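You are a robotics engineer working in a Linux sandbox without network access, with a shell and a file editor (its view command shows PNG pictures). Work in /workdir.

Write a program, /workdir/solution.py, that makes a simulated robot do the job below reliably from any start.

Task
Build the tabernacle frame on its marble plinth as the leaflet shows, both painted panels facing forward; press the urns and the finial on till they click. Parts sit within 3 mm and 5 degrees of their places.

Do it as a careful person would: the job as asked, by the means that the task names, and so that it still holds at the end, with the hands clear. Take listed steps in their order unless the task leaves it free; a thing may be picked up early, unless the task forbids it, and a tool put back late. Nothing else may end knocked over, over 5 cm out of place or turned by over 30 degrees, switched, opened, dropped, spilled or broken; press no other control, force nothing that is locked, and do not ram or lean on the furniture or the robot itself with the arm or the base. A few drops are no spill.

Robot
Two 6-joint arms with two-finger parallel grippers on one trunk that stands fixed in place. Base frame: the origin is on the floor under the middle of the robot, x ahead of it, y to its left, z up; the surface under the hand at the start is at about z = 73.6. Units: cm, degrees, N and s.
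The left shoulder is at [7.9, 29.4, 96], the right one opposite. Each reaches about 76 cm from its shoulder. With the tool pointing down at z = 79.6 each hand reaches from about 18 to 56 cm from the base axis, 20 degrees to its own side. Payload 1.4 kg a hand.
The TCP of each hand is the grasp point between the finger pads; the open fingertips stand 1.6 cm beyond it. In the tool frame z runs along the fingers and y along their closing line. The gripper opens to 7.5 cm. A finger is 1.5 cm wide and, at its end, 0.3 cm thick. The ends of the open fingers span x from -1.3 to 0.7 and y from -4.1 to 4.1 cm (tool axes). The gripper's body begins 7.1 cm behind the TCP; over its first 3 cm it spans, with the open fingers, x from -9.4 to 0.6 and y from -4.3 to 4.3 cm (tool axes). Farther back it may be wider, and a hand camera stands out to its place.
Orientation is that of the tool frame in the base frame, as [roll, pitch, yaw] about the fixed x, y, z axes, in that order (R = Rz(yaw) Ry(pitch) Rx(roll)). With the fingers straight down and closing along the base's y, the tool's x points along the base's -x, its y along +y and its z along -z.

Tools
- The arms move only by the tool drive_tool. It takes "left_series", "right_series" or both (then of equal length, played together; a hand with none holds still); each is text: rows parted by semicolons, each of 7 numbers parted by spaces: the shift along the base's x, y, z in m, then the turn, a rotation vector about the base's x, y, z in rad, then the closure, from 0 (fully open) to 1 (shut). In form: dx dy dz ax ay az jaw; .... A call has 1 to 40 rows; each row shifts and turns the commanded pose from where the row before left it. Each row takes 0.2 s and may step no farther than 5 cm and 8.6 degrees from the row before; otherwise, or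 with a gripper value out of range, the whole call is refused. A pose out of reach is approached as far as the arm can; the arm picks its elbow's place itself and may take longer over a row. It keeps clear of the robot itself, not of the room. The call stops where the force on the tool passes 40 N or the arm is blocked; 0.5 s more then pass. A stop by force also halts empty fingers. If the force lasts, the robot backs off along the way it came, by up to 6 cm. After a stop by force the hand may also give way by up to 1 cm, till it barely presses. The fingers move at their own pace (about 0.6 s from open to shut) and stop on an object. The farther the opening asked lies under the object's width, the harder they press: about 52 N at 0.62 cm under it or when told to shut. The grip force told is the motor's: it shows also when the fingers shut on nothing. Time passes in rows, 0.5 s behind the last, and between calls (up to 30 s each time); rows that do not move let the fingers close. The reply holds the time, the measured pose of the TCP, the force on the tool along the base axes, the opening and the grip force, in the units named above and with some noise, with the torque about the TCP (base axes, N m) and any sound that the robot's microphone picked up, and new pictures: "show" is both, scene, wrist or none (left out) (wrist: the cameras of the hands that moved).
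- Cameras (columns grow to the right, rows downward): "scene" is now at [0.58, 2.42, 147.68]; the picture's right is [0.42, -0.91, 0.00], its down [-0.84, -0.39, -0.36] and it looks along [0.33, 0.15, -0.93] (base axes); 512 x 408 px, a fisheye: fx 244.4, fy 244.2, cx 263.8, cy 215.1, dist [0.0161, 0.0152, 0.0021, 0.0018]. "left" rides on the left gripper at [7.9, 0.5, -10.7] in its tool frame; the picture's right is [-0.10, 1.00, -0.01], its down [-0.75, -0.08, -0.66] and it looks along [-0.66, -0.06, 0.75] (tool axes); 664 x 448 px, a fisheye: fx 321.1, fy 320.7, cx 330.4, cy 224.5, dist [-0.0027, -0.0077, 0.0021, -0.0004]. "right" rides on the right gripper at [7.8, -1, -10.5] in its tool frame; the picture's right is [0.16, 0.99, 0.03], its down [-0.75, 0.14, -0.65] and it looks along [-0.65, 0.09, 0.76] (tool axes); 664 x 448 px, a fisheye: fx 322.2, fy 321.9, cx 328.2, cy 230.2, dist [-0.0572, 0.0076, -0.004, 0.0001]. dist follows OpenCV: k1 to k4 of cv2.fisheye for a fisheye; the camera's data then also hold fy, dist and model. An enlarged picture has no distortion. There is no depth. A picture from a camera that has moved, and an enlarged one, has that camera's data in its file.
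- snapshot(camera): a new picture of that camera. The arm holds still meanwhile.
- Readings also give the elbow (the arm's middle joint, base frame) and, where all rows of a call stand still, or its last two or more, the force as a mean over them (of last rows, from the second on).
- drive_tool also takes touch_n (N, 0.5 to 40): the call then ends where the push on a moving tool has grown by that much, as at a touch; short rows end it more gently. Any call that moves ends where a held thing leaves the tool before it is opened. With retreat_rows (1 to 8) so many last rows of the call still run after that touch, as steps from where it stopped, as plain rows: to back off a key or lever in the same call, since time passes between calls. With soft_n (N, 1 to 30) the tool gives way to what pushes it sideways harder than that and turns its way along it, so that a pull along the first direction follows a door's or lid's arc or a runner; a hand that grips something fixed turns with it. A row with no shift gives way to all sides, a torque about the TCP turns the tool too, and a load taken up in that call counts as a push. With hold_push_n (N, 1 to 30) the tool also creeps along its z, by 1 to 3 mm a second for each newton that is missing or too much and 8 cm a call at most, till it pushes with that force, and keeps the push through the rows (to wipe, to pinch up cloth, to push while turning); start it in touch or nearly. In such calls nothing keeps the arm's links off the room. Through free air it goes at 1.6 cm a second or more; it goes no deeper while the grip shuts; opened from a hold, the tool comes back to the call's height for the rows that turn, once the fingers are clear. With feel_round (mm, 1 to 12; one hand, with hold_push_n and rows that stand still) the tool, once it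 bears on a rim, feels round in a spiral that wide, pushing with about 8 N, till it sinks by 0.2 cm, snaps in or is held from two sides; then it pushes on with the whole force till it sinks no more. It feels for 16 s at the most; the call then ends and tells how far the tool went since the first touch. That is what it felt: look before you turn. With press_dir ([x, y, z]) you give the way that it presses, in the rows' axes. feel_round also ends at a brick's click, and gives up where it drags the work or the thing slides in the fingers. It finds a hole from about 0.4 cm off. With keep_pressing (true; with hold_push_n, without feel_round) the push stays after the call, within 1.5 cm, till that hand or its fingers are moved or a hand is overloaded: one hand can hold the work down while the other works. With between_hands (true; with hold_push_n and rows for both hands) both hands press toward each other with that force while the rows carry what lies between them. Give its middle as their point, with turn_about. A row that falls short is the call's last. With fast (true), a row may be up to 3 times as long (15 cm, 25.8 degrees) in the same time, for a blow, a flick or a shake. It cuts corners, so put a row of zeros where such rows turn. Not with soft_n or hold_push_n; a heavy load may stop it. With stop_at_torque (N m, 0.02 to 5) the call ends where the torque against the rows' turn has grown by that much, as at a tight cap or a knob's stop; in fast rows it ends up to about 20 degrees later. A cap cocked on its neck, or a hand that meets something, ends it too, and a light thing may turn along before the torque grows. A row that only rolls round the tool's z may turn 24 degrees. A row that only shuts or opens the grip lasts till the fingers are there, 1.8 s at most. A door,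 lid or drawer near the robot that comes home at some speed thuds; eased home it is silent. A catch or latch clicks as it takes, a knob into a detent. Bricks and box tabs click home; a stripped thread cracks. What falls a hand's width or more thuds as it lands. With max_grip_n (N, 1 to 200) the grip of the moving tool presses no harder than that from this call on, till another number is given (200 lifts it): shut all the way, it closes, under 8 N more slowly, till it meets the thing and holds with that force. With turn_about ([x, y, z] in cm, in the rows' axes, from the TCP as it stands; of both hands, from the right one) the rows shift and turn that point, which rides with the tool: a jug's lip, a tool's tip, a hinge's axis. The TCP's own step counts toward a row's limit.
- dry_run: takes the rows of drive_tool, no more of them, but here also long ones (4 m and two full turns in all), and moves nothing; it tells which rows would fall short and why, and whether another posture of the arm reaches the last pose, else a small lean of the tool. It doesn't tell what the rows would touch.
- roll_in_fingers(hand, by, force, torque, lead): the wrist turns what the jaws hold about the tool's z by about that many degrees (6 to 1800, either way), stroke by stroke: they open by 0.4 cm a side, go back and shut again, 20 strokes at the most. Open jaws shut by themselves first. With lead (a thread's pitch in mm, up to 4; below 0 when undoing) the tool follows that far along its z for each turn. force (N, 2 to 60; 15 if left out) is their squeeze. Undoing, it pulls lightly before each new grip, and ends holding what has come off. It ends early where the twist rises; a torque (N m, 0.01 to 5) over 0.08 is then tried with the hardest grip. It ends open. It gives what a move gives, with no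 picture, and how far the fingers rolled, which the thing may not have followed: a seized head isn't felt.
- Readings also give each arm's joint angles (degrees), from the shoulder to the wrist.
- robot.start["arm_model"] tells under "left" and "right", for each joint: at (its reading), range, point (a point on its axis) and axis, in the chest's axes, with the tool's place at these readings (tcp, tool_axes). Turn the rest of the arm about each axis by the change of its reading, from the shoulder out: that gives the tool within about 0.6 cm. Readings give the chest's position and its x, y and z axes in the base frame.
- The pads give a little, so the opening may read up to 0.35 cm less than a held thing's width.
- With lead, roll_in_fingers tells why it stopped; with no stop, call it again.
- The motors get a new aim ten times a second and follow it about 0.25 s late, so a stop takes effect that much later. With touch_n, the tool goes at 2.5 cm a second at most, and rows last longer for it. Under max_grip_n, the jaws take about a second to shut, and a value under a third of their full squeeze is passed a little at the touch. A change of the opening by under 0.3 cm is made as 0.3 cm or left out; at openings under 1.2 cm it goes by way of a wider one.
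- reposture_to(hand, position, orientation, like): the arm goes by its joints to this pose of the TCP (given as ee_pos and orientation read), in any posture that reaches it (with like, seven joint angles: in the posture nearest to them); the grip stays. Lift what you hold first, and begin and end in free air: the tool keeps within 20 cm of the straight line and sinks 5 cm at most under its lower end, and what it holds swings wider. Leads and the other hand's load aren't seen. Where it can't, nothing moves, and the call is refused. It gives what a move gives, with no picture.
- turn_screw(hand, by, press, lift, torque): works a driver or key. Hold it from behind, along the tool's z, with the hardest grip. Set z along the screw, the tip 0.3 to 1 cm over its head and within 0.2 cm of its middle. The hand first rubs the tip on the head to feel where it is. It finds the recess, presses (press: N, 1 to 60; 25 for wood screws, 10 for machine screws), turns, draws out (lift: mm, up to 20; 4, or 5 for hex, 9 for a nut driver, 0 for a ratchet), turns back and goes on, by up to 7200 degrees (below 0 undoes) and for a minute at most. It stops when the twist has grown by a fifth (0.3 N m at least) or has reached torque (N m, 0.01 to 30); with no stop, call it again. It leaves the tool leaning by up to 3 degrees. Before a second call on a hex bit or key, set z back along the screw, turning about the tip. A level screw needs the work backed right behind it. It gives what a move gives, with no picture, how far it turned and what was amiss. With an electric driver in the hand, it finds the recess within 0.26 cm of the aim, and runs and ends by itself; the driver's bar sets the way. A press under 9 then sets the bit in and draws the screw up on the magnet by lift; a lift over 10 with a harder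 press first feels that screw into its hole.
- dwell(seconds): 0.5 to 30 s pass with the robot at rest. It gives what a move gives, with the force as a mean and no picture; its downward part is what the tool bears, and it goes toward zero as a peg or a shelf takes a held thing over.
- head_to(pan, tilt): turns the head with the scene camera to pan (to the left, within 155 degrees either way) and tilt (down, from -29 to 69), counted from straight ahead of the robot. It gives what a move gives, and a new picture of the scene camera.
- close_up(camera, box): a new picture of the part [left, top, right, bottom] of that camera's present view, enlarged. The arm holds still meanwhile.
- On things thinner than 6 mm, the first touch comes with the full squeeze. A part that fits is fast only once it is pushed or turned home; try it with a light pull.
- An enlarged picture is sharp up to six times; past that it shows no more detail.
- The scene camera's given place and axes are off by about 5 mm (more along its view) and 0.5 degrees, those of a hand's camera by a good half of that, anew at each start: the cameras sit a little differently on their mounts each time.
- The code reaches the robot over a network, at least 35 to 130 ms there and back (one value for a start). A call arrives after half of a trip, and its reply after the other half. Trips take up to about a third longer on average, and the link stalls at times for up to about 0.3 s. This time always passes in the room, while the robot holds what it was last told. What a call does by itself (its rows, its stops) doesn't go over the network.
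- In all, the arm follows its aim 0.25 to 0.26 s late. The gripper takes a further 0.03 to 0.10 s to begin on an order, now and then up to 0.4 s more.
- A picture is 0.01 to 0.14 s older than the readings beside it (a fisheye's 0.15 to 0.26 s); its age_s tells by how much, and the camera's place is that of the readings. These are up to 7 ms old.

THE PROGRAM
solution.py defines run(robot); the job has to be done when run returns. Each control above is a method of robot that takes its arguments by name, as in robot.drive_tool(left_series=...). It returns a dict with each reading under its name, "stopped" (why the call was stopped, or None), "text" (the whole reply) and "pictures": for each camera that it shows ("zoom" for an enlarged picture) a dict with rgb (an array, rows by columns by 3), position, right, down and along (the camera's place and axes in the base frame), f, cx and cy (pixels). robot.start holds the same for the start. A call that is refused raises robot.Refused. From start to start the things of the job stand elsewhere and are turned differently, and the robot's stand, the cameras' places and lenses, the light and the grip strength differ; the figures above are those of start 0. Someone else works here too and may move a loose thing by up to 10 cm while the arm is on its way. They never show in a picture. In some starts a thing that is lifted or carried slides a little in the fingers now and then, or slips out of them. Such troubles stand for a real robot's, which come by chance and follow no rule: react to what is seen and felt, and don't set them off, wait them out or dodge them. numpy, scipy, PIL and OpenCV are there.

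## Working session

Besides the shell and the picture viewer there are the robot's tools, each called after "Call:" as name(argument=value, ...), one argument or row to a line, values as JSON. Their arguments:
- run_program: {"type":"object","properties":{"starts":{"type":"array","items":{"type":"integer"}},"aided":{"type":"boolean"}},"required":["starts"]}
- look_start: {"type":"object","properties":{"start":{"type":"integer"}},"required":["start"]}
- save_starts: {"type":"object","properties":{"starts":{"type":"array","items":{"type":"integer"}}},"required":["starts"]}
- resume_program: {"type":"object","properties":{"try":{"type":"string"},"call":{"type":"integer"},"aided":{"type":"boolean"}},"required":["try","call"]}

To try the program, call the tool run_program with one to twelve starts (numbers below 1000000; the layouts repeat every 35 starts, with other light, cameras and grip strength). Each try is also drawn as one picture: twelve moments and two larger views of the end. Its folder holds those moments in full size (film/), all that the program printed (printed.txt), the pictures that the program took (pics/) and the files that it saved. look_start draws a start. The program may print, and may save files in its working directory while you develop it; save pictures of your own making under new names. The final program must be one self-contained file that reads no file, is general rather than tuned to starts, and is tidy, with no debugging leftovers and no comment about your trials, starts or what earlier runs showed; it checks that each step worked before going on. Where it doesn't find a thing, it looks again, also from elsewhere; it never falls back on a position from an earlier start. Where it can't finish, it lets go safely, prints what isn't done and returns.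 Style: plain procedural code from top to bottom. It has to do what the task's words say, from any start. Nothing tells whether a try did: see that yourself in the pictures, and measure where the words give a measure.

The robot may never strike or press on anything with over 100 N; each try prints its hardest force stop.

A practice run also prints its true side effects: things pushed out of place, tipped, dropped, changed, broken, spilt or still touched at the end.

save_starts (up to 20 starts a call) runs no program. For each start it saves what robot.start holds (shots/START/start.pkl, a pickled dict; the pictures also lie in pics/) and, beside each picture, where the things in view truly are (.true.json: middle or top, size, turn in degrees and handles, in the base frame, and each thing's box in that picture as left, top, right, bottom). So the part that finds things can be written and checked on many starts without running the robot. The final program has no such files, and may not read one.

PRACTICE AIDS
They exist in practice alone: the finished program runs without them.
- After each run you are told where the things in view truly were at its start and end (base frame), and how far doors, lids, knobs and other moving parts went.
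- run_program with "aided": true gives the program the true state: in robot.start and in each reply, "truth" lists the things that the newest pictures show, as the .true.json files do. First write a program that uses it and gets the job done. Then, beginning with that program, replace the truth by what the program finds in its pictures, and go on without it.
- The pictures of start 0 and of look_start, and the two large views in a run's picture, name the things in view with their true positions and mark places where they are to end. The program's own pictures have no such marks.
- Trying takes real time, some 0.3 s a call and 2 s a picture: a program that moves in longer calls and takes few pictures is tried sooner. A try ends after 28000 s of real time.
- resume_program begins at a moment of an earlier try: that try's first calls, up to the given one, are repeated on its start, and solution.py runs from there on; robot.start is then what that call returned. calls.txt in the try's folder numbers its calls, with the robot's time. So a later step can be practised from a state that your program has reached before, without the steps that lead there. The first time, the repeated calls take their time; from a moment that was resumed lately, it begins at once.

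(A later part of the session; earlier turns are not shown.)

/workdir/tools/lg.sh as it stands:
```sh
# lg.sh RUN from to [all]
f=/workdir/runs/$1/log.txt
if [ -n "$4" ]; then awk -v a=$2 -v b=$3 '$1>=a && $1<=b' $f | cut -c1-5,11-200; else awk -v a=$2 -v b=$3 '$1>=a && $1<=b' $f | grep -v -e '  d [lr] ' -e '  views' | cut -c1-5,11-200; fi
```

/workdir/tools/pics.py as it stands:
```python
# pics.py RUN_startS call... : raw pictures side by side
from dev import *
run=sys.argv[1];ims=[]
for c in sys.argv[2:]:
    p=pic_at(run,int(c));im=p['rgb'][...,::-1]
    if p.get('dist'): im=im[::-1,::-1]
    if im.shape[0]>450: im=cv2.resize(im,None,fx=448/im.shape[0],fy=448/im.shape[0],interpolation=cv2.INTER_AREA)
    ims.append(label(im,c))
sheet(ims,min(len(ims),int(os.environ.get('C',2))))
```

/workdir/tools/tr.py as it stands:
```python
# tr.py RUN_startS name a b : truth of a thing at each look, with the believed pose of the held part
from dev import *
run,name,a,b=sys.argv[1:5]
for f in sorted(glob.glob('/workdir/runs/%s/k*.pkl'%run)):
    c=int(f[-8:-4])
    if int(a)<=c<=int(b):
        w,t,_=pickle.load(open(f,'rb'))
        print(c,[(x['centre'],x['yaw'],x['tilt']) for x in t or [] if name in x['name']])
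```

View /workdir/v/a.png

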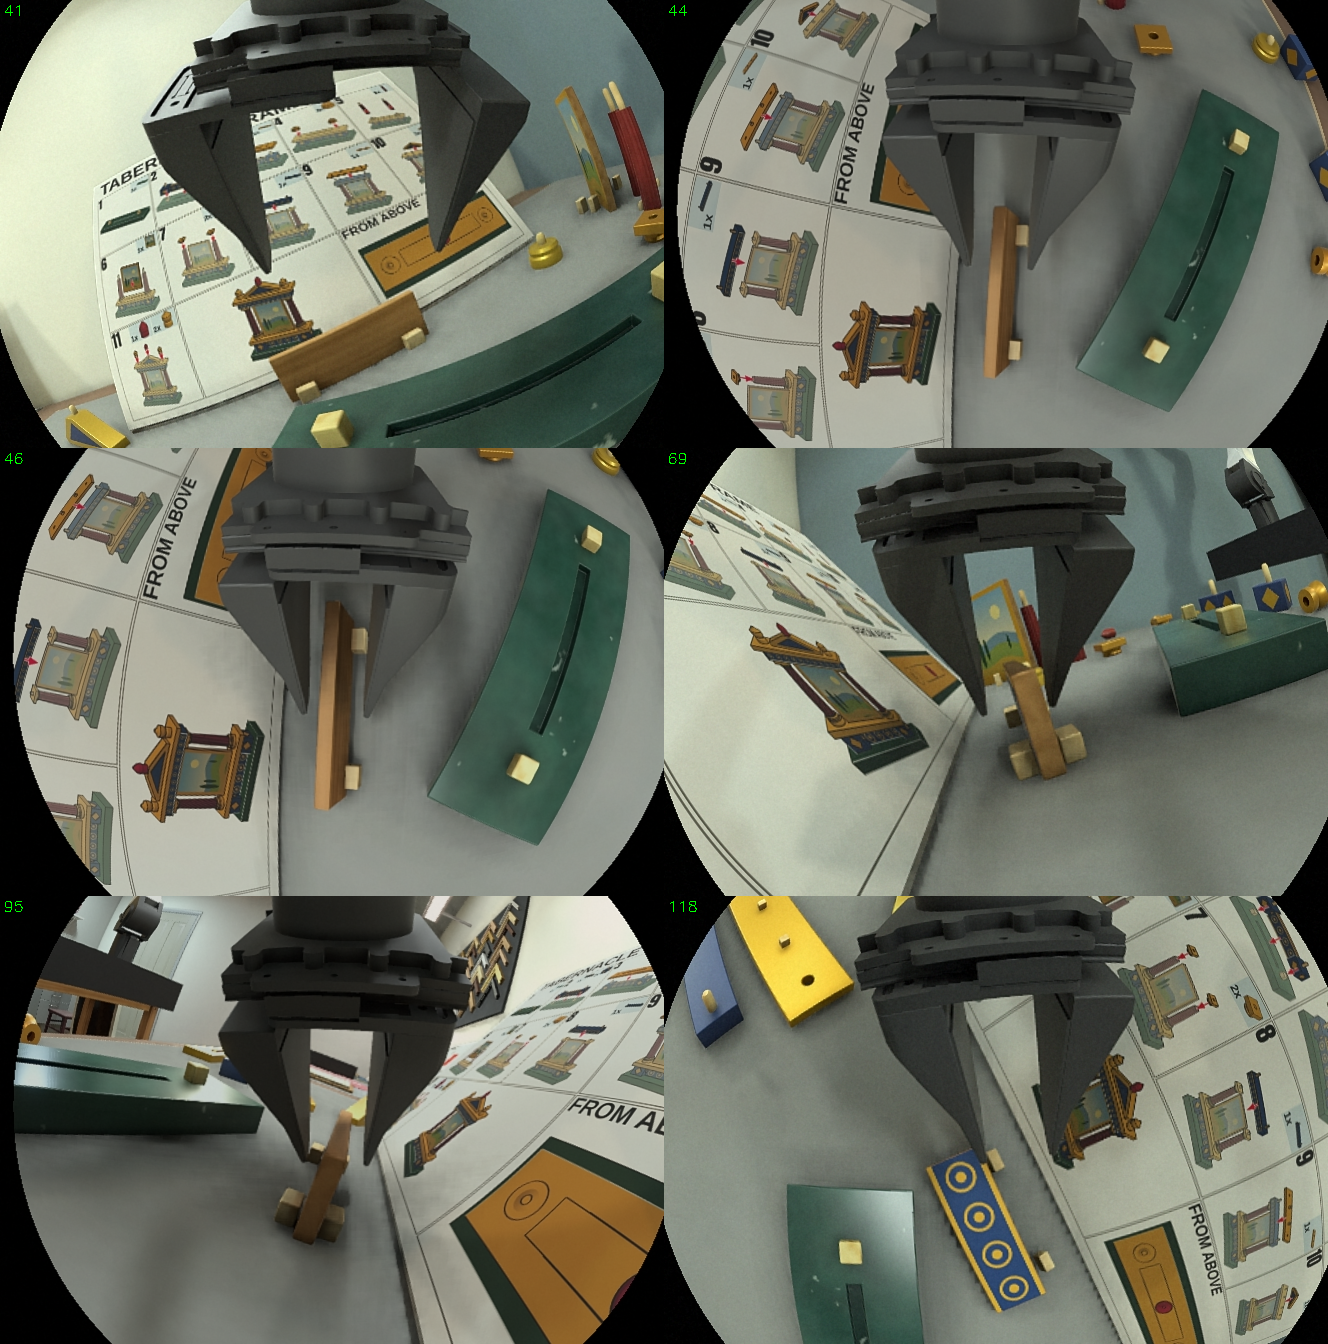

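```bash
cd /workdir; cd tools && bash lg.sh 035_start62 330 383 all | cut -c1-200; python tr.py 035_start62 landscape 330 400; python tr.py 035_start62 plinth 330 400
```

```text
 330    look right [ 43.  28. 138. -51. 142. -11.] m0.89 d0.13 a0.16
 330  == landscape 25 right False w0.9 tilt 17 10
 332        d r F 45 [16.01 -4.32  0.54] miss [0.09 0.28 0.19] 0.7 [10.  1.  2.] [ 6. 59. 44. 62. 81. 93.] 
 333    look right [ 6. 59. 45. 62. 81. 93.] m0.86 d0.11 a0.11
 334        d r F 8 [ 0.71  0.56 -4.05] miss [ 0.04 -0.32  0.09] 0.4 [-4. -0.  1.] [ 6. 63. 46. 57. 80. 94.] 
 335    look right [ 6. 63. 46. 57. 80. 94.] m0.88 d0.10 a0.02
 336        d r F 4 [ 0.04  0.44 -0.46] miss [ 0.17 -0.19  0.08] 0.5 [ 1. -1.  1.] [ 7. 64. 46. 56. 80. 95.] 
 337        d r F 4 [-0.17  0.19 -0.08] miss [-0.09  0.11 -0.31] 0.5 [3. 0. 0.] [ 7. 64. 46. 56. 80. 95.] 
 338        d r F 4 [ 0.09 -0.11  0.31] miss [-0.18  0.12 -0.5 ] 0.6 [6. 0. 0.] [ 7. 64. 46. 56. 80. 95.] 
 339        d r F 4 [ 0.18 -0.12  0.5 ] miss [-0.08  0.03 -0.06] 0.1 [ 2. -0. -1.] [ 7. 64. 46. 56. 80. 95.] 
 340        d r F 3 [0. 0. 0.] miss [-0.33 -0.04  0.12] 0.8 [-1. -0. -0.] [ 7. 63. 47. 57. 80. 95.] 
 341        d r F 7 [-0.01 -0.02  3.5 ] miss [-0.17 -0.14 -2.21] 2.0 [ 2.  1. -5.] [ 7. 65. 39. 64. 81. 95.] 
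 342        d r F 6 [0.17 0.14 2.21] miss [-0.26 -0.12 -0.97] 1.7 [ 2.  1. -7.] [ 7. 64. 39. 65. 81. 95.] 
 343        d r F 5 [0.26 0.12 0.97] miss [-0.3   0.02 -0.06] 0.7 [ 2.  1. -5.] [ 7. 62. 41. 65. 81. 95.] 
 344        d r F 3 [0. 0. 0.] miss [-0.11  0.    0.08] 0.3 [ 9.  2. -4.] [ 7. 62. 40. 65. 81. 95.] 
 345    look right [ 7. 62. 41. 65. 81. 95.] m0.81 d0.18 a0.19
 346    views [array([ 0.93, 43.11]), array([ 0.34, 95.3 ])] [ 0.07  0.06  0.16  0.09  0.06 -0.11] 47
 346    held landscape m0.52 [ 0.56 -0.16  0.24] [-1.27 -6.4  -0.22] w 1.15
 347        d r F 29 [-22.03  16.09   0.03] miss [11.22 -3.98  0.88] 24.7 [17. -5. -8.] [ 24.  41.  77.  47.  85. 101.] 
 348    look right [ 24.  41.  77.  47.  85. 101.] m0.55 d0.00 a0.00
 349    views [array([ 0.51, 43.02]), array([ 0.07, 73.7 ])] [ 0.09  0.07 -0.16 -0.06 -0.11 -0.12] 44
 349    held landscape m0.23 [-0. -0.  0.] [-0.  0. -0.] w 1.07
 350        d r F 15 [-11.12   4.02  -1.31] miss [-9.56  4.29  2.73] 22.0 [-2. -2.  0.] [39. 44. 76. 72. 60. 82.] 
 351        d r F 14 [ 9.56 -4.29 -2.73] miss [-3.02  1.85  2.17] 9.0 [-3.  3.  5.] [32. 42. 79. 65. 65. 92.] 
 352        d r F 8 [ 3.02 -1.85 -2.17] miss [-1.31  1.56  1.98] 6.4 [-4.  4. 11.] [31. 42. 78. 62. 67. 92.] 
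 353        d r F 21 [-13.89   7.86   6.67] miss [-9.96  4.44  1.95] 13.8 [ 2.  2. -1.] [ 50.  27.  93.  57.  81. 112.] 
 353  >> Setback: the right hand is held up
 354        d r F 4 [-0.  0. -0.] miss [ 0. -0.  0.] 0.0 [ 1.  1. -1.] [ 50.  27.  93.  57.  81. 112.] 
 355        d r F 6 [ 0.01 -0.03  2.5 ] miss [-0.17 -0.11 -0.16] 0.2 [-0. -0. -3.] [ 50.  25.  90.  62.  81. 112.] 
 356    look right [ 50.  25.  89.  62.  81. 112.] m0.55 d0.00 a0.00
 357    views [array([ 0.25, 43.02]), array([  0.02, 120.8 ])] [ 0.03 -0.01 -0.2  -0.12 -0.21 -0.2 ] 44
 357    held landscape m0.08 [ 0.  0. -0.] [-0. -0.  0.] w 0.86
 359        d r F 64 [ 16.73 -18.1   -6.03] miss [0.73 1.7  1.26] 3.4 [2. 4. 2.] [ 38.  38.  82.  59. 104. -81.] 
 360    look right [ 38.  38.  81.  59. 104. -81.] m0.55 d0.00 a0.00
 361    views [array([ 0.37, 43.02]), array([ 0.03, 47.9 ])] [ 0.08  0.01 -0.12 -0.03 -0.15 -0.08] 44
 361    held landscape m0.19 [-0.  0. -0.] [ 0. -0.  0.] w 0.86
 362        d r F 6 [-0.71 -1.68 -1.75] miss [1.01 0.01 0.95] 2.7 [2. 3. 6.] [ 37.  38.  85.  56. 107. -82.] 
 363        d r F 5 [-1.01 -0.01 -0.95] miss [ 0.85 -0.19  0.71] 2.5 [3. 2. 7.] [ 37.  38.  85.  56. 107. -82.] 
 364        d r F 6 [ 1.83 -0.18  1.7 ] miss [-0.18 -1.23  0.13] 6.1 [-4. -2.  1.] [ 35.  41.  80.  64. 106. -84.] 
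 364  >> Setback: the right hand is held up
 365        d r F 4 [0. 0. 0.] miss [-0.01 -0.01  0.01] 0.1 [-2. -1.  1.] [ 35.  41.  80.  64. 106. -84.] 
 366        d r F 6 [ 0.01 -0.03  2.5 ] miss [-0.55 -0.35 -1.27] 2.6 [-1. -0. -2.] [ 35.  41.  78.  69. 106. -84.] 
 367        d r F 5 [0.55 0.35 1.27] miss [-0.05 -0.   -0.11] 0.6 [ 1.  2. -2.] [ 35.  40.  77.  69. 106. -84.] 
 368    look right [ 35.  40.  77.  69. 106. -84.] m0.55 d0.00 a0.00
 369    views [array([ 0.4 , 43.02]), array([ 0.09, 66.  ])] [ 0.13  0.07 -0.08 -0.03 -0.16 -0.09] 44
 369    held landscape m0.21 [0. 0. 0.] [ 0.  0. -0.] w 0.86
 370        d r F 13 [-7.15 13.96 -2.65] miss [ 0.21 -0.1   0.29] 0.8 [ 2.  1. -1.] [ 55.  37.  86.  54. 105. -94.] 
 371    look right [ 55.  37.  86.  55. 105. -94.] m0.55 d0.00 a0.00
 371    views [array([ 0.41, 43.02])] [ 0.21  0.25 -0.07  0.11 -0.19 -0.06] 44
 371    held landscape m0.41 [-0.02 -0.1   0.07] [-0.72 -0.42 -0.45] w 0.86
 372        d r F 4 [-0.26  0.02 -0.73] miss [0.15 0.06 0.68] 0.8 [4. 5. 3.] [ 55.  36.  89.  52. 106. -94.] 
 373        d r F 4 [-0.15 -0.06 -0.68] miss [0.16 0.12 0.61] 1.0 [ 1. -0.  4.] [ 56.  36.  89.  51. 106. -94.] 
 374        d r F 4 [-0.16 -0.12 -0.61] miss [0.2  0.17 0.56] 1.0 [-2. -4.  5.] [ 56.  36.  88.  52. 106. -94.] 
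 375        d r F 4 [-0.2  -0.17 -0.56] miss [0.35 0.19 0.48] 1.1 [-0. -2.  6.] [ 56.  37.  88.  52. 106. -94.] 
 376        d r T 7 [-0.01  0.01 -0.9 ] miss [ 0.49 -0.18  0.42] 1.4 [-0. -3.  6.] [ 55.  37.  88.  50. 108. -94.] 
 377        d r F 4 [ 0.49 -0.18  0.42] miss [ 0.04 -0.03  0.05] 0.1 [-1. -2.  4.] [ 55.  37.  88.  50. 108. -94.] 
 378        d r F 3 [0. 0. 0.] miss [-0.34 -0.08 -1.26] 1.7 [ 0. -1.  3.] [ 55.  39.  88.  50. 107. -94.] 
 379        d r F 3 [0. 0. 0.] miss [-0.2  -0.03 -0.16] 0.5 [1. 0. 2.] [ 55.  39.  88.  50. 107. -94.] 
 380        d r F 12 [-0.87  0.36  4.43] miss [-0.17 -0.51 -1.04] 1.5 [ 1.  1. -1.] [ 56.  36.  85.  59. 107. -92.] 
 381    look right [ 56.  36.  85.  59. 107. -92.] m0.55 d0.00 a0.00
 381  >> Setback: the landscape did not stay where it was put
 383        d r F 44 [ -9.43 -23.87  48.2 ] miss [-0.13  0.36  0.26] 0.4 [ 1. -1.  2.] [ 21. -35.  74.  50.  96.  -0.] 
330 [([61.2, -16.1, 81.1], -86.0, 0)]
333 [([61.2, -16.1, 81.1], -86.0, 0)]
335 [([61.2, -16.1, 81.1], -86.0, 0)]
345 [([60.7, -15.8, 81.5], -87.0, 6)]
348 [([51.2, -9.9, 82.9], -93.0, 42)]
356 [([29.8, 1.0, 87.8], -61.0, 44)]
360 [([42.3, -5.1, 82.8], 124.0, 39)]
368 [([41.4, -8.2, 85.1], 118.0, 49)]
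371 [([32.5, 3.7, 82.8], 152.0, 50)]
381 [([36.0, 2.0, 80.0], 59.0, 90)]
394 [([36.0, 1.9, 80.0], -179.0, 90)]
330 [([46.9, 13.5, 76.5], -71.0, 0)]
333 [([46.9, 13.5, 76.5], -71.0, 0)]
335 [([46.9, 13.5, 76.5], -71.0, 0)]
345 [([46.9, 13.5, 76.5], -71.0, 0)]
348 [([40.6, 16.1, 76.5], -77.0, 0)]
356 [([40.6, 16.1, 76.5], -77.0, 0)]
360 [([40.6, 16.1, 76.5], -77.0, 0)]
368 [([40.6, 16.1, 76.5], -77.0, 0)]
371 [([40.6, 16.1, 76.5], -77.0, 0)]
381 [([40.6, 16.1, 76.5], -77.0, 0)]
394 [([40.6, 16.1, 76.5], -77.0, 0)]
```

```bash
cd /workdir/tools && python pics.py 035_start62 335 345 346 348 && cat allplan.sh && ls
```

```text
cd /workdir; export OMP_NUM_THREADS=1 OPENBLAS_NUM_THREADS=1; (python tools/tplan.py $(seq 0 17) > /tmp/a.txt &  sleep 3; python tools/tplan.py $(seq 18 34) > /tmp/b.txt; wait); cat /tmp/a.txt /tmp/b.txt
allplan.sh
ba.py
bav.py
build.py
crop.py
dev.py
dims.py
e.py
ed.py
errfit.py
ext.py
gap.py
heldset.py
heldstat.py
hov.py
lay.py
lg.sh
mkworlds.py
mont.py
pics.py
refind.py
rel.py
relook.py
replay.py
resid.py
rp.sh
seatstat.py
sol.py
sum.py
t.py
t1.py
t2.py
tfind.py
theld.py
tplan.py
tr.py
why.py
why2.py
zoomfit.py
```

View /workdir/v/a.png

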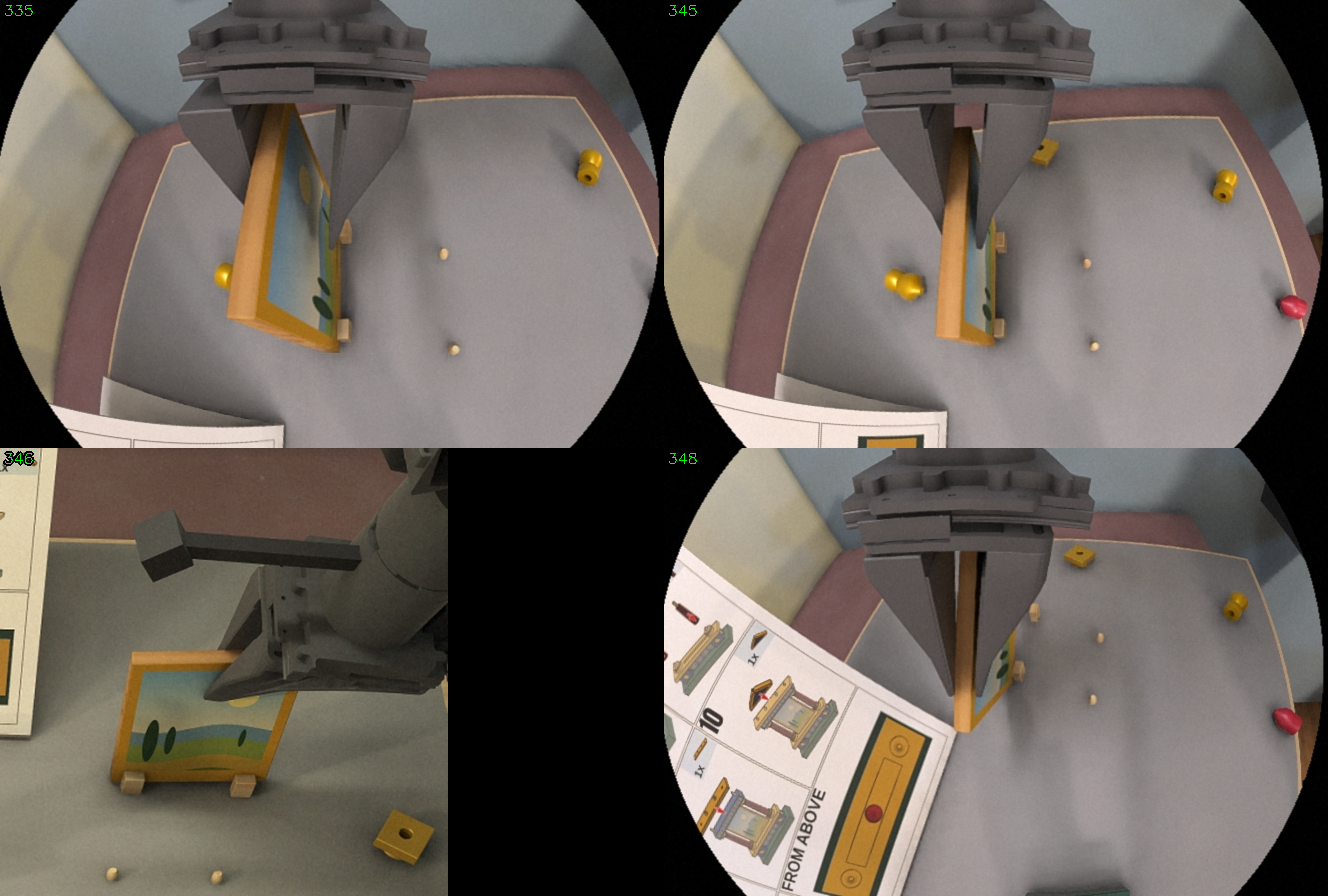

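```bash
cd /workdir; cat src/70_look.py src/82_stock.py; cat tools/tplan.py
```

```text
# ---------------------------------------------------------------- looking

DOWN = turn(180 * Y)
ATTITUDES = np.array([turn(-tilt * Y) @ turn(swing * X) @ DOWN @ turn(roll * Z) for tilt in range(-15, 91, 15)
                      for swing in range(-50, 51, 25) for roll in range(-100, 101, 25)])


def enlarged(world, name, view, points, least=20):
    """A picture of the square that holds these points in a camera's view."""
    pixels = project(view, points)
    half = min(max(np.ptp(pixels, axis=0).max() / 2, least), view['size'].min() / 2 - 1)
    centre = np.clip((pixels.min(0) + pixels.max(0)) / 2, half, view['size'] - half)
    box = [int(v) for v in (*(centre - half), *(centre + half))]
    return world['robot'].close_up(camera=name, box=box)['pictures']['zoom']


def survey(world, level):
    """The whole work top, in enlarged pictures of the scene camera."""
    spots = [(30, y) for y in (58, 29, 4, -20, -45)] + [(66, y) for y in (56, 23, -8, -40)]
    tiles = [enlarged(world, 'scene', world['overview'], [(*spot, level)], 55) for spot in spots]
    return make_view(mosaic(tiles), world['scene'], robot_balls(world))


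def landmarks(world, *ignored):
    return without(world['parts'] + [world['mat'], world['racks']], *ignored, *(arm['held'] for arm in world['arms']))


def screens(world, arm):
    """What hides things from a hand's camera; the held part is taken wider, lest its edges pass for theirs."""
    return [dict(thing, halo=0.2) if thing is arm['held'] else thing for thing in blockers(world)]


def without_fingers(balls):
    return balls[balls[:, 3] > FINGER[:, 3].max()]


def glance(world, part, things):
    """An enlarged view of a part from the scene camera, in a list that is empty if the part is hidden."""
    camera, balls, middle = dict(world['scene']), without_fingers(robot_balls(world)), middle_of(part)
    if seen_contour(dict(world['overview'], balls=balls), part, things)[2].sum() < 20:
        return []
    around = middle + (part['shape']['radius'] + 3) * compass(4) @ camera['pose'][:3, :3].T
    view = make_view(mosaic([enlarged(world, 'scene', world['overview'], around, 35)], 1200), camera, balls)
    fit([view], landmarks(world, part), things, [freedom([camera], middle, 0.1, 0.1)], (0.15, 0.1, 0.07, 0.04))
    return [view]


def locate_hand(world, arm, picture, ignored=()):
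    """Find where a hand's camera truly was, from the known things in its picture, and learn from that."""
    arm['trim'] = np.eye(4)
    joints = solve_joints(arm, camera_pose(picture) @ inverse(arm['mount']))[0]
    expected = true_links(arm, joints)[-1] @ true_mount(arm)
    camera = {'grey': arm['grey']}
    view, own_balls = make_view(picture, camera), arm_balls(arm, joints, arm['width'])
    targets, things = landmarks(world, *ignored), screens(world, arm)

    def put_camera(at):
        camera['pose'] = at
        view['balls'] = np.vstack([placed_balls(at @ inverse(expected), own_balls),
                                   present_balls(other_arm(world, arm))])

    least_doubt, tried = max(1.2 * 0.6 ** len(arm['sightings']), 0.2), [(0.55, expected, np.eye(6))]
    for doubt, swings in ((least_doubt, (9, 3) if least_doubt > 0.2 else ()), (0.6, ()), (0.8, (5, 2))):
        put_camera(expected)
        for degrees in swings:
            swing_into_line(view, targets, things, degrees * doubt)
            put_camera(camera['pose'])
        free = freedom([camera], eye_of(view), 1.5 * doubt, 3 * doubt)
        spreads = np.geomspace(1.5 * doubt, 0.05, 10 if doubt > 0.2 else 6)
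        certainty = inverse(fit([view], targets, things, [free], spreads)) - 0.999 * np.eye(6)
        noise = 4 * free['basis'] @ inverse(certainty) @ free['basis'].T
        matched, shown = agreement([view], targets, things)
        tried.append((matched * (shown > 100) - 0.03 * (doubt != least_doubt), camera['pose'], noise))
        if best(tried)[0] > 0.72:
            break
    view['matched'], seen, noise = best(tried)
    model_noise = np.diag(np.repeat([0.6, 0.016], 3) * least_doubt) ** 2
    belief = model_noise @ inverse(model_noise + noise)
    step = belief @ np.append((seen - expected)[:3, 3], np.radians(turn_between(expected, seen)))
    put_camera(shift(step[:3]) @ turn(np.degrees(step[3:]), expected[:3, 3]) @ expected)
    view['play'] = np.linalg.cholesky(belief @ noise)
    if seen is not expected:
        weight = inverse(np.linalg.cholesky(noise + np.diag(np.repeat([0.04, 0.0015], 3) ** 2)))
        arm['sightings'].append({'pose': seen, 'joints': joints, 'weight': weight})
        calibrate(arm)
    return view


def camera_freedom(view, *riders):
    """The play that is left in the pose of a hand's camera."""
    return {'members': [view['camera'], *riders], 'centre': eye_of(view), 'basis': view['play']}


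def look(world, arm, ignored=()):
    """A view from a hand; afterwards the hand's pose agrees with it."""
    picture = world['robot'].snapshot(camera=arm['name'])['pictures'][arm['name']]
    view = locate_hand(world, arm, picture, ignored)
    arm['read'] = camera_pose(picture) @ inverse(arm['mount'])
    arm['joints'] = solve_joints(arm, arm['read'])[0]
    trim_to(arm, view['camera'])
    return view


def trim_to(arm, camera):
    arm['trim'] = camera['pose'] @ inverse(tool_pose(arm) @ true_mount(arm)) @ arm['trim']
    carry_along(arm)


def viewpoint(world, arm, points, distances, cost, margin=2.0, ignored=()):
    """The cheapest joint angles from which the hand's camera shows the points, with that cost."""
    centre, mount = points.mean(0), true_mount(arm)
    tools = shift(centre) @ turn(heading(centre - arm['foot']) * Z) @ ATTITUDES
    tools = np.vstack([tools @ shift(-moved(mount, far * unit(Z - 0.3 * Y))) for far in distances])
    joints, room = joints_for(arm, tools)
    usable = (room > 8) & (wrist_reach(arm, joints) > 10)
    joints, eyes = joints[usable], (tools[usable] @ mount)[:, :3, 3]
    costs, found = cost(joints, eyes), [(np.inf, None)]
    for k in np.argsort(costs):
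        if costs[k] > found[-1][0]:
            break
        balls = np.vstack([arm_balls(arm, joints[k], arm['width']), present_balls(other_arm(world, arm))])
        total = costs[k] + 10 * hidden(eyes[k], points, without(blockers(world), *ignored), balls).mean()
        if total < found[-1][0] and clearance(world, arm, joints[[k]], margin + 1) > margin:
            found.append((total, joints[k]))
    return found[-1]


def learn_arm(world, arm):
    """Look at the parts from several unlike postures, to learn how the arm differs from its readings."""
    for _ in range(12):
        if len(arm['sightings']) >= 7:
            return
        middles = np.array([middle_of(part) for part in world['parts']])
        known = np.array([s['joints'] for s in arm['sightings']] + [arm['joints']])
        step = 45 + 20 * len(arm['sightings'])

        def novelty(joints, eyes):
            return np.abs(cdist(joints * [2, 1, 1, 1, 1, 0.6], known * [2, 1, 1, 1, 1, 0.6]).min(1) - step) / 10

        spots = moved(world['mat']['pose'], [(x, -10, 3) for x in (-28, -10, 10, 28)])
        spots = [spot for spot in spots if (length(middles - spot) < 22).sum() > 2]
        cost, joints = min((viewpoint(world, arm, spot[None], (26, 33, 40), novelty, 3.5) for spot in spots),
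                           key=lambda entry: entry[0])
        if joints is None:
            break
        travel(world, arm, joints, 3.5)
        look(world, arm)
    raise Setback('the %s hand cannot find its bearings' % arm['name'])


def learn_scale(world):
    """The pictures leave the size of the world open; the arms' known lengths settle it."""
    eye = world['scene']['pose'][:3, 3]

    def misses(values):
        grown = [[dict(s, pose=shift(values[0] * (s['pose'][:3, 3] - eye)) @ s['pose']) for s in arm['sightings']]
                 for arm in world['arms']]
        return np.concatenate([values[:1] / 0.02, *map(misfits, world['arms'], values[1:].reshape(2, -1), grown)])

    for arm in world['arms']:
        arm['trim'] = np.eye(4)
    guess = np.concatenate([[0], *(arm['errors'] for arm in world['arms'])])
    rescale(world, 1 + least_squares(misses, guess, x_scale='jac', ftol=1e-4).x[0])
    for arm in world['arms']:
        calibrate(arm)

# ---------------------------------------------------------------- keeping track of the parts

CLOSE_FIT = (0.3, 0.2, 0.15, 0.1, 0.06, 0.04)
ROUGH_LEVEL = 74.5


def frame_parts(world):
    return [part for part in world['parts'] if 'seat' in part]


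def the_plinth(world):
    """The plinth, with its front taken to be the long side that is nearer to the robot."""
    for plinth in loose_parts(world, 'plinth'):
        plinth['seat'] = ('plinth', 0, 0, 0)
        if plinth['pose'][:3, 1] @ world['rearward'] < 0:
            plinth['pose'] = plinth['pose'] @ turn(180 * Z)
        world['rearward'] = plinth['pose'][:3, 1]
    return next(part for part in world['parts'] if part['kind'] == 'plinth')


def seat_pose(world, seat):
    return the_plinth(world)['pose'] @ shift(world['scale'] * (seat[1] * X + seat[2] * Z))


def see_frame(world, view, things, spreads=CLOSE_FIT[2:]):
    """Refit what is built so far as one; tells whether the view bears it out."""
    frame = frame_parts(world)
    free = freedom(frame, middle_of(the_plinth(world)), [spreads[0], spreads[0], 0.001], [0.01, 0.01, 4 * spreads[0]])
    fit([view], frame, things, [free], spreads)
    matched, shown = agreement([view], frame, things)
    return matched > 0.5 or shown < 100


def still_there(world, view, part):
    """Refit a loose part, widely only where that fits clearly better; tells whether the view bears it out."""
    before, tried = part['pose'], []
    for doubt, handicap in ((0.2, 0), (1, 0.1)):
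        part['pose'] = before
        fit([view], [part], blockers(world), [resting_freedom(world, part, doubt)], CLOSE_FIT)
        matched, shown = agreement([view], [part], blockers(world))
        tried.append((matched - handicap, shown, part['pose']))
    matched, shown, part['pose'] = best(tried)
    if likeness(world, [view], part, without(blockers(world), part)) > 0.4 or (matched > 0.75 and shown > 15):
        return True
    part['pose'] = before
    return False


def forget(world, part):
    world['parts'], world['ghosts'] = without(world['parts'], part), world['ghosts'] + [part]


def forget_gone(world, view, parts):
    """Forget those of the parts that a view shows not to be there, but keep clear of their places for a while."""
    for part in sorted(parts, key=lambda part: length(middle_of(part) - eye_of(view))):
        matched, shown = agreement([view], [part], blockers(world))
        if shown > 25 and matched < 0.55 and not still_there(world, view, part):
            forget(world, part)


def follow_mat(world, view):
    """Should the mat have slid, move all that is on it along."""
    mat, things = world['mat'], blockers(world)
    trial = dict(mat)
    fit([view], [trial], without(things, mat), [freedom([trial], mat['pose'][:3, 3], [3, 3, 0.001], [0.001, 0.001, 4])],
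        np.geomspace(2.5, 0.05, 14))
    if agreement([view], [trial], without(things, mat))[0] > agreement([view], [mat], without(things, mat))[0] + 0.1:
        move_along(world['parts'] + [mat, world['racks'], world['easel']], trial['pose'] @ inverse(mat['pose']))


def take_stock(world):
    """With the arms out of the way, forget the parts that are not where they were, and find them anew."""
    for arm in world['arms']:
        park(world, arm)
    view = survey(world, world['mat']['pose'][2, 3])
    follow_mat(world, view)
    frame = sorted(frame_parts(world), key=lambda part: part['seat'][2])
    if frame and not see_frame(world, view, blockers(world), CLOSE_FIT):
        for reach, yaws in ((12, range(-90, 90, 4)), (2, range(-4, 5))):
            slide_into_line(view, frame, without(blockers(world), *frame), reach, yaws)
        see_frame(world, view, blockers(world), CLOSE_FIT)
    forget_gone(world, view, world['parts'])
    world['parts'], world['ghosts'] = loose_parts(world) if 'plinth' in missing_kinds(world) else world['parts'], []
    find_parts(world, view)
    search(world, view)


def search(world, view):
    """Look with the hands for missing parts, first where the scene camera cannot see."""
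    spots = moved(world['mat']['pose'], world['scale'] * np.mgrid[-52:53:2, -26:17:2, 1:2].reshape(3, -1).T)
    spots = spots[gaps(table(spots, 0), world['parts'] + world['fixtures'], 2) > 1]
    wanted = np.ones(len(spots))
    wanted[visible(view, spots, blockers(world))] = 0.02
    for _ in range(6):
        if not missing_kinds(world):
            break
        together = cdist(spots, spots) < 7
        group = np.flatnonzero(together[(together @ wanted).argmax()])
        group = group[wanted[group] > wanted[group].max() / 2]

        def slant(joints, eyes):
            return angle(eyes - spots[group].mean(0), Z) / 20 + world['chance'].uniform(0, 1, len(eyes))

        options = [(*viewpoint(world, arm, spots[group], (24, 32), slant, 3), arm) for arm in world['arms']]
        _, joints, arm = min(options, key=lambda option: option[0])
        wanted[group] *= 0.5
        if joints is not None:
            park(world, other_arm(world, arm))
            travel(world, arm, joints)
            view = look(world, arm)
            find_parts(world, view)
            wanted[visible(view, spots, blockers(world))] *= 0.3


def painted_side(world, view, panel):
    """Above 0 where a view bears out which side of a panel is painted, below 0 where it shows the reverse."""
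    paint_maps(world, view)
    votes = 0
    for sense in (1, -1):
        trial = dict(panel, pose=panel['pose'] @ turn(90 * (1 - sense) * Z))
        points, paints = seen_skin(view, trial, blockers(world))
        yellowness = sample(view['tones'], project(view, points[paints != GOLD]))[:, 2] - view['camera']['grey'][1]
        votes += sense * np.clip((0.12 - yellowness) / 0.2, -1, 1).sum()
    return votes


def check_face(world, panel):
    """Look at a panel's face to be sure which side is painted."""
    spot = moved(panel['pose'], 0.85 * panel['shape']['size'][2] * Z)
    points = spot + np.outer((-3, 0, 3), panel['pose'][:3, 0])

    def slant(joints, eyes):
        return world['chance'].uniform(0, 1, len(eyes)) + 8 * (1 - np.abs(unit(eyes - spot) @ panel['pose'][:3, 1]))

    options = [(*viewpoint(world, arm, points, (22, 30), slant, 3, [panel]), arm) for arm in world['arms']]
    _, joints, arm = min(options, key=lambda option: option[0])
    if joints is not None:
        park(world, other_arm(world, arm))
        travel(world, arm, joints)
        view = look(world, arm)
        votes = painted_side(world, view, panel)
        panel['pose'] = panel['pose'] @ turn(180 * (votes < 0) * Z)
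        panel['faced'] = abs(votes) > 15 and still_there(world, view, panel)
    if not panel.get('faced'):
        raise Setback('the painted side of the %s is not clear' % panel['kind'])


def get_bearings(world, pan):
    """With the arms raised, find the mat and the parts, and learn the arms' errors."""
    robot = world['robot']
    picture = robot.head_to(pan=pan, tilt=62)['pictures']['scene']
    world['parts'], world['scene'] = [], {'pose': camera_pose(picture), 'grey': np.zeros(2, np.float32)}
    world['overview'] = make_view(picture, world['scene'])
    view = survey(world, ROUGH_LEVEL)
    if not find_mat(world, view, ROUGH_LEVEL):
        raise Setback('the mat is not in sight')
    find_parts(world, view)
    for arm in world['arms']:
        arm['sightings'] = []
        locate_hand(world, arm, robot.start['pictures'][arm['name']])
        try:
            learn_arm(world, arm)
        finally:
            park(world, arm)
    learn_scale(world)
    eye = world['arms'][0]['mount'][:3, 3]
    world['grips'] = {kind: grips(kind, world['shapes'][kind], world['scale'], eye) for kind in PINCHES}
from dev import *
W=pickle.load(open('/workdir/v/worlds.pkl','rb'))
def prep(s):
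    w=W[s];furnish(w);w['grips']={k:grips(k,w['shapes'][k],w['scale'],np.array([7.9,0,-10.6])) for k in PINCHES}
    w.update(ghosts=[],failures=[],rearward=X,chance=np.random.default_rng(0))
    return w,the_plinth(w)
if __name__=='__main__':
  for s in map(int,sys.argv[1:]):
    w,pl=prep(s);t0=time.time()
    line=f"{s:2d}:"
    for seat in open_seats(w):
        kind=seat[0];at=seat_pose(w,seat);goal=shift(SLIDE.get(kind,0)*Z)@at
        c=loose_parts(w,kind);line+=' '
        p=c[0] if c else dict(kind=kind,shape=w['shapes'][kind],pose=at)
        if not c: line+='-'
        else:
          for _ in range(6):
            try: mv=plan_rescue(w) or plan_step(w,seat)
            except Setback: line+=f"{kind}-{'PICK' if not np.isfinite(pick_table(w,p)[0]).any() else 'LINK'}";break
            sl=length(turn_between(mv['tool'],max(mv['part']['pose']@symmetries(mv['part']['kind'])@mv['grip'],key=lambda t:np.trace(t[:3,:3].T@mv['tool'][:3,:3]))))
            line+=f"{'' if mv['part']['kind']==kind else '('+mv['part']['kind'][:4]+')'}{mv['arm']['name'][0]}{'p' if mv['width']<.81 and mv['part']['kind']!='apron' else ''}{'/'*round(sl/12)}"+(f"{mv['cost']-6:.0f}" if mv['final'] else '+')
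            mv['part']['pose']=mv['place']
            if mv['final']: p=mv['part'];break
        if not c: w['parts'].append(p)
        p['pose']=at;p['seat']=seat
    print(line,'%.0fs'%(time.time()-t0),flush=True)
```

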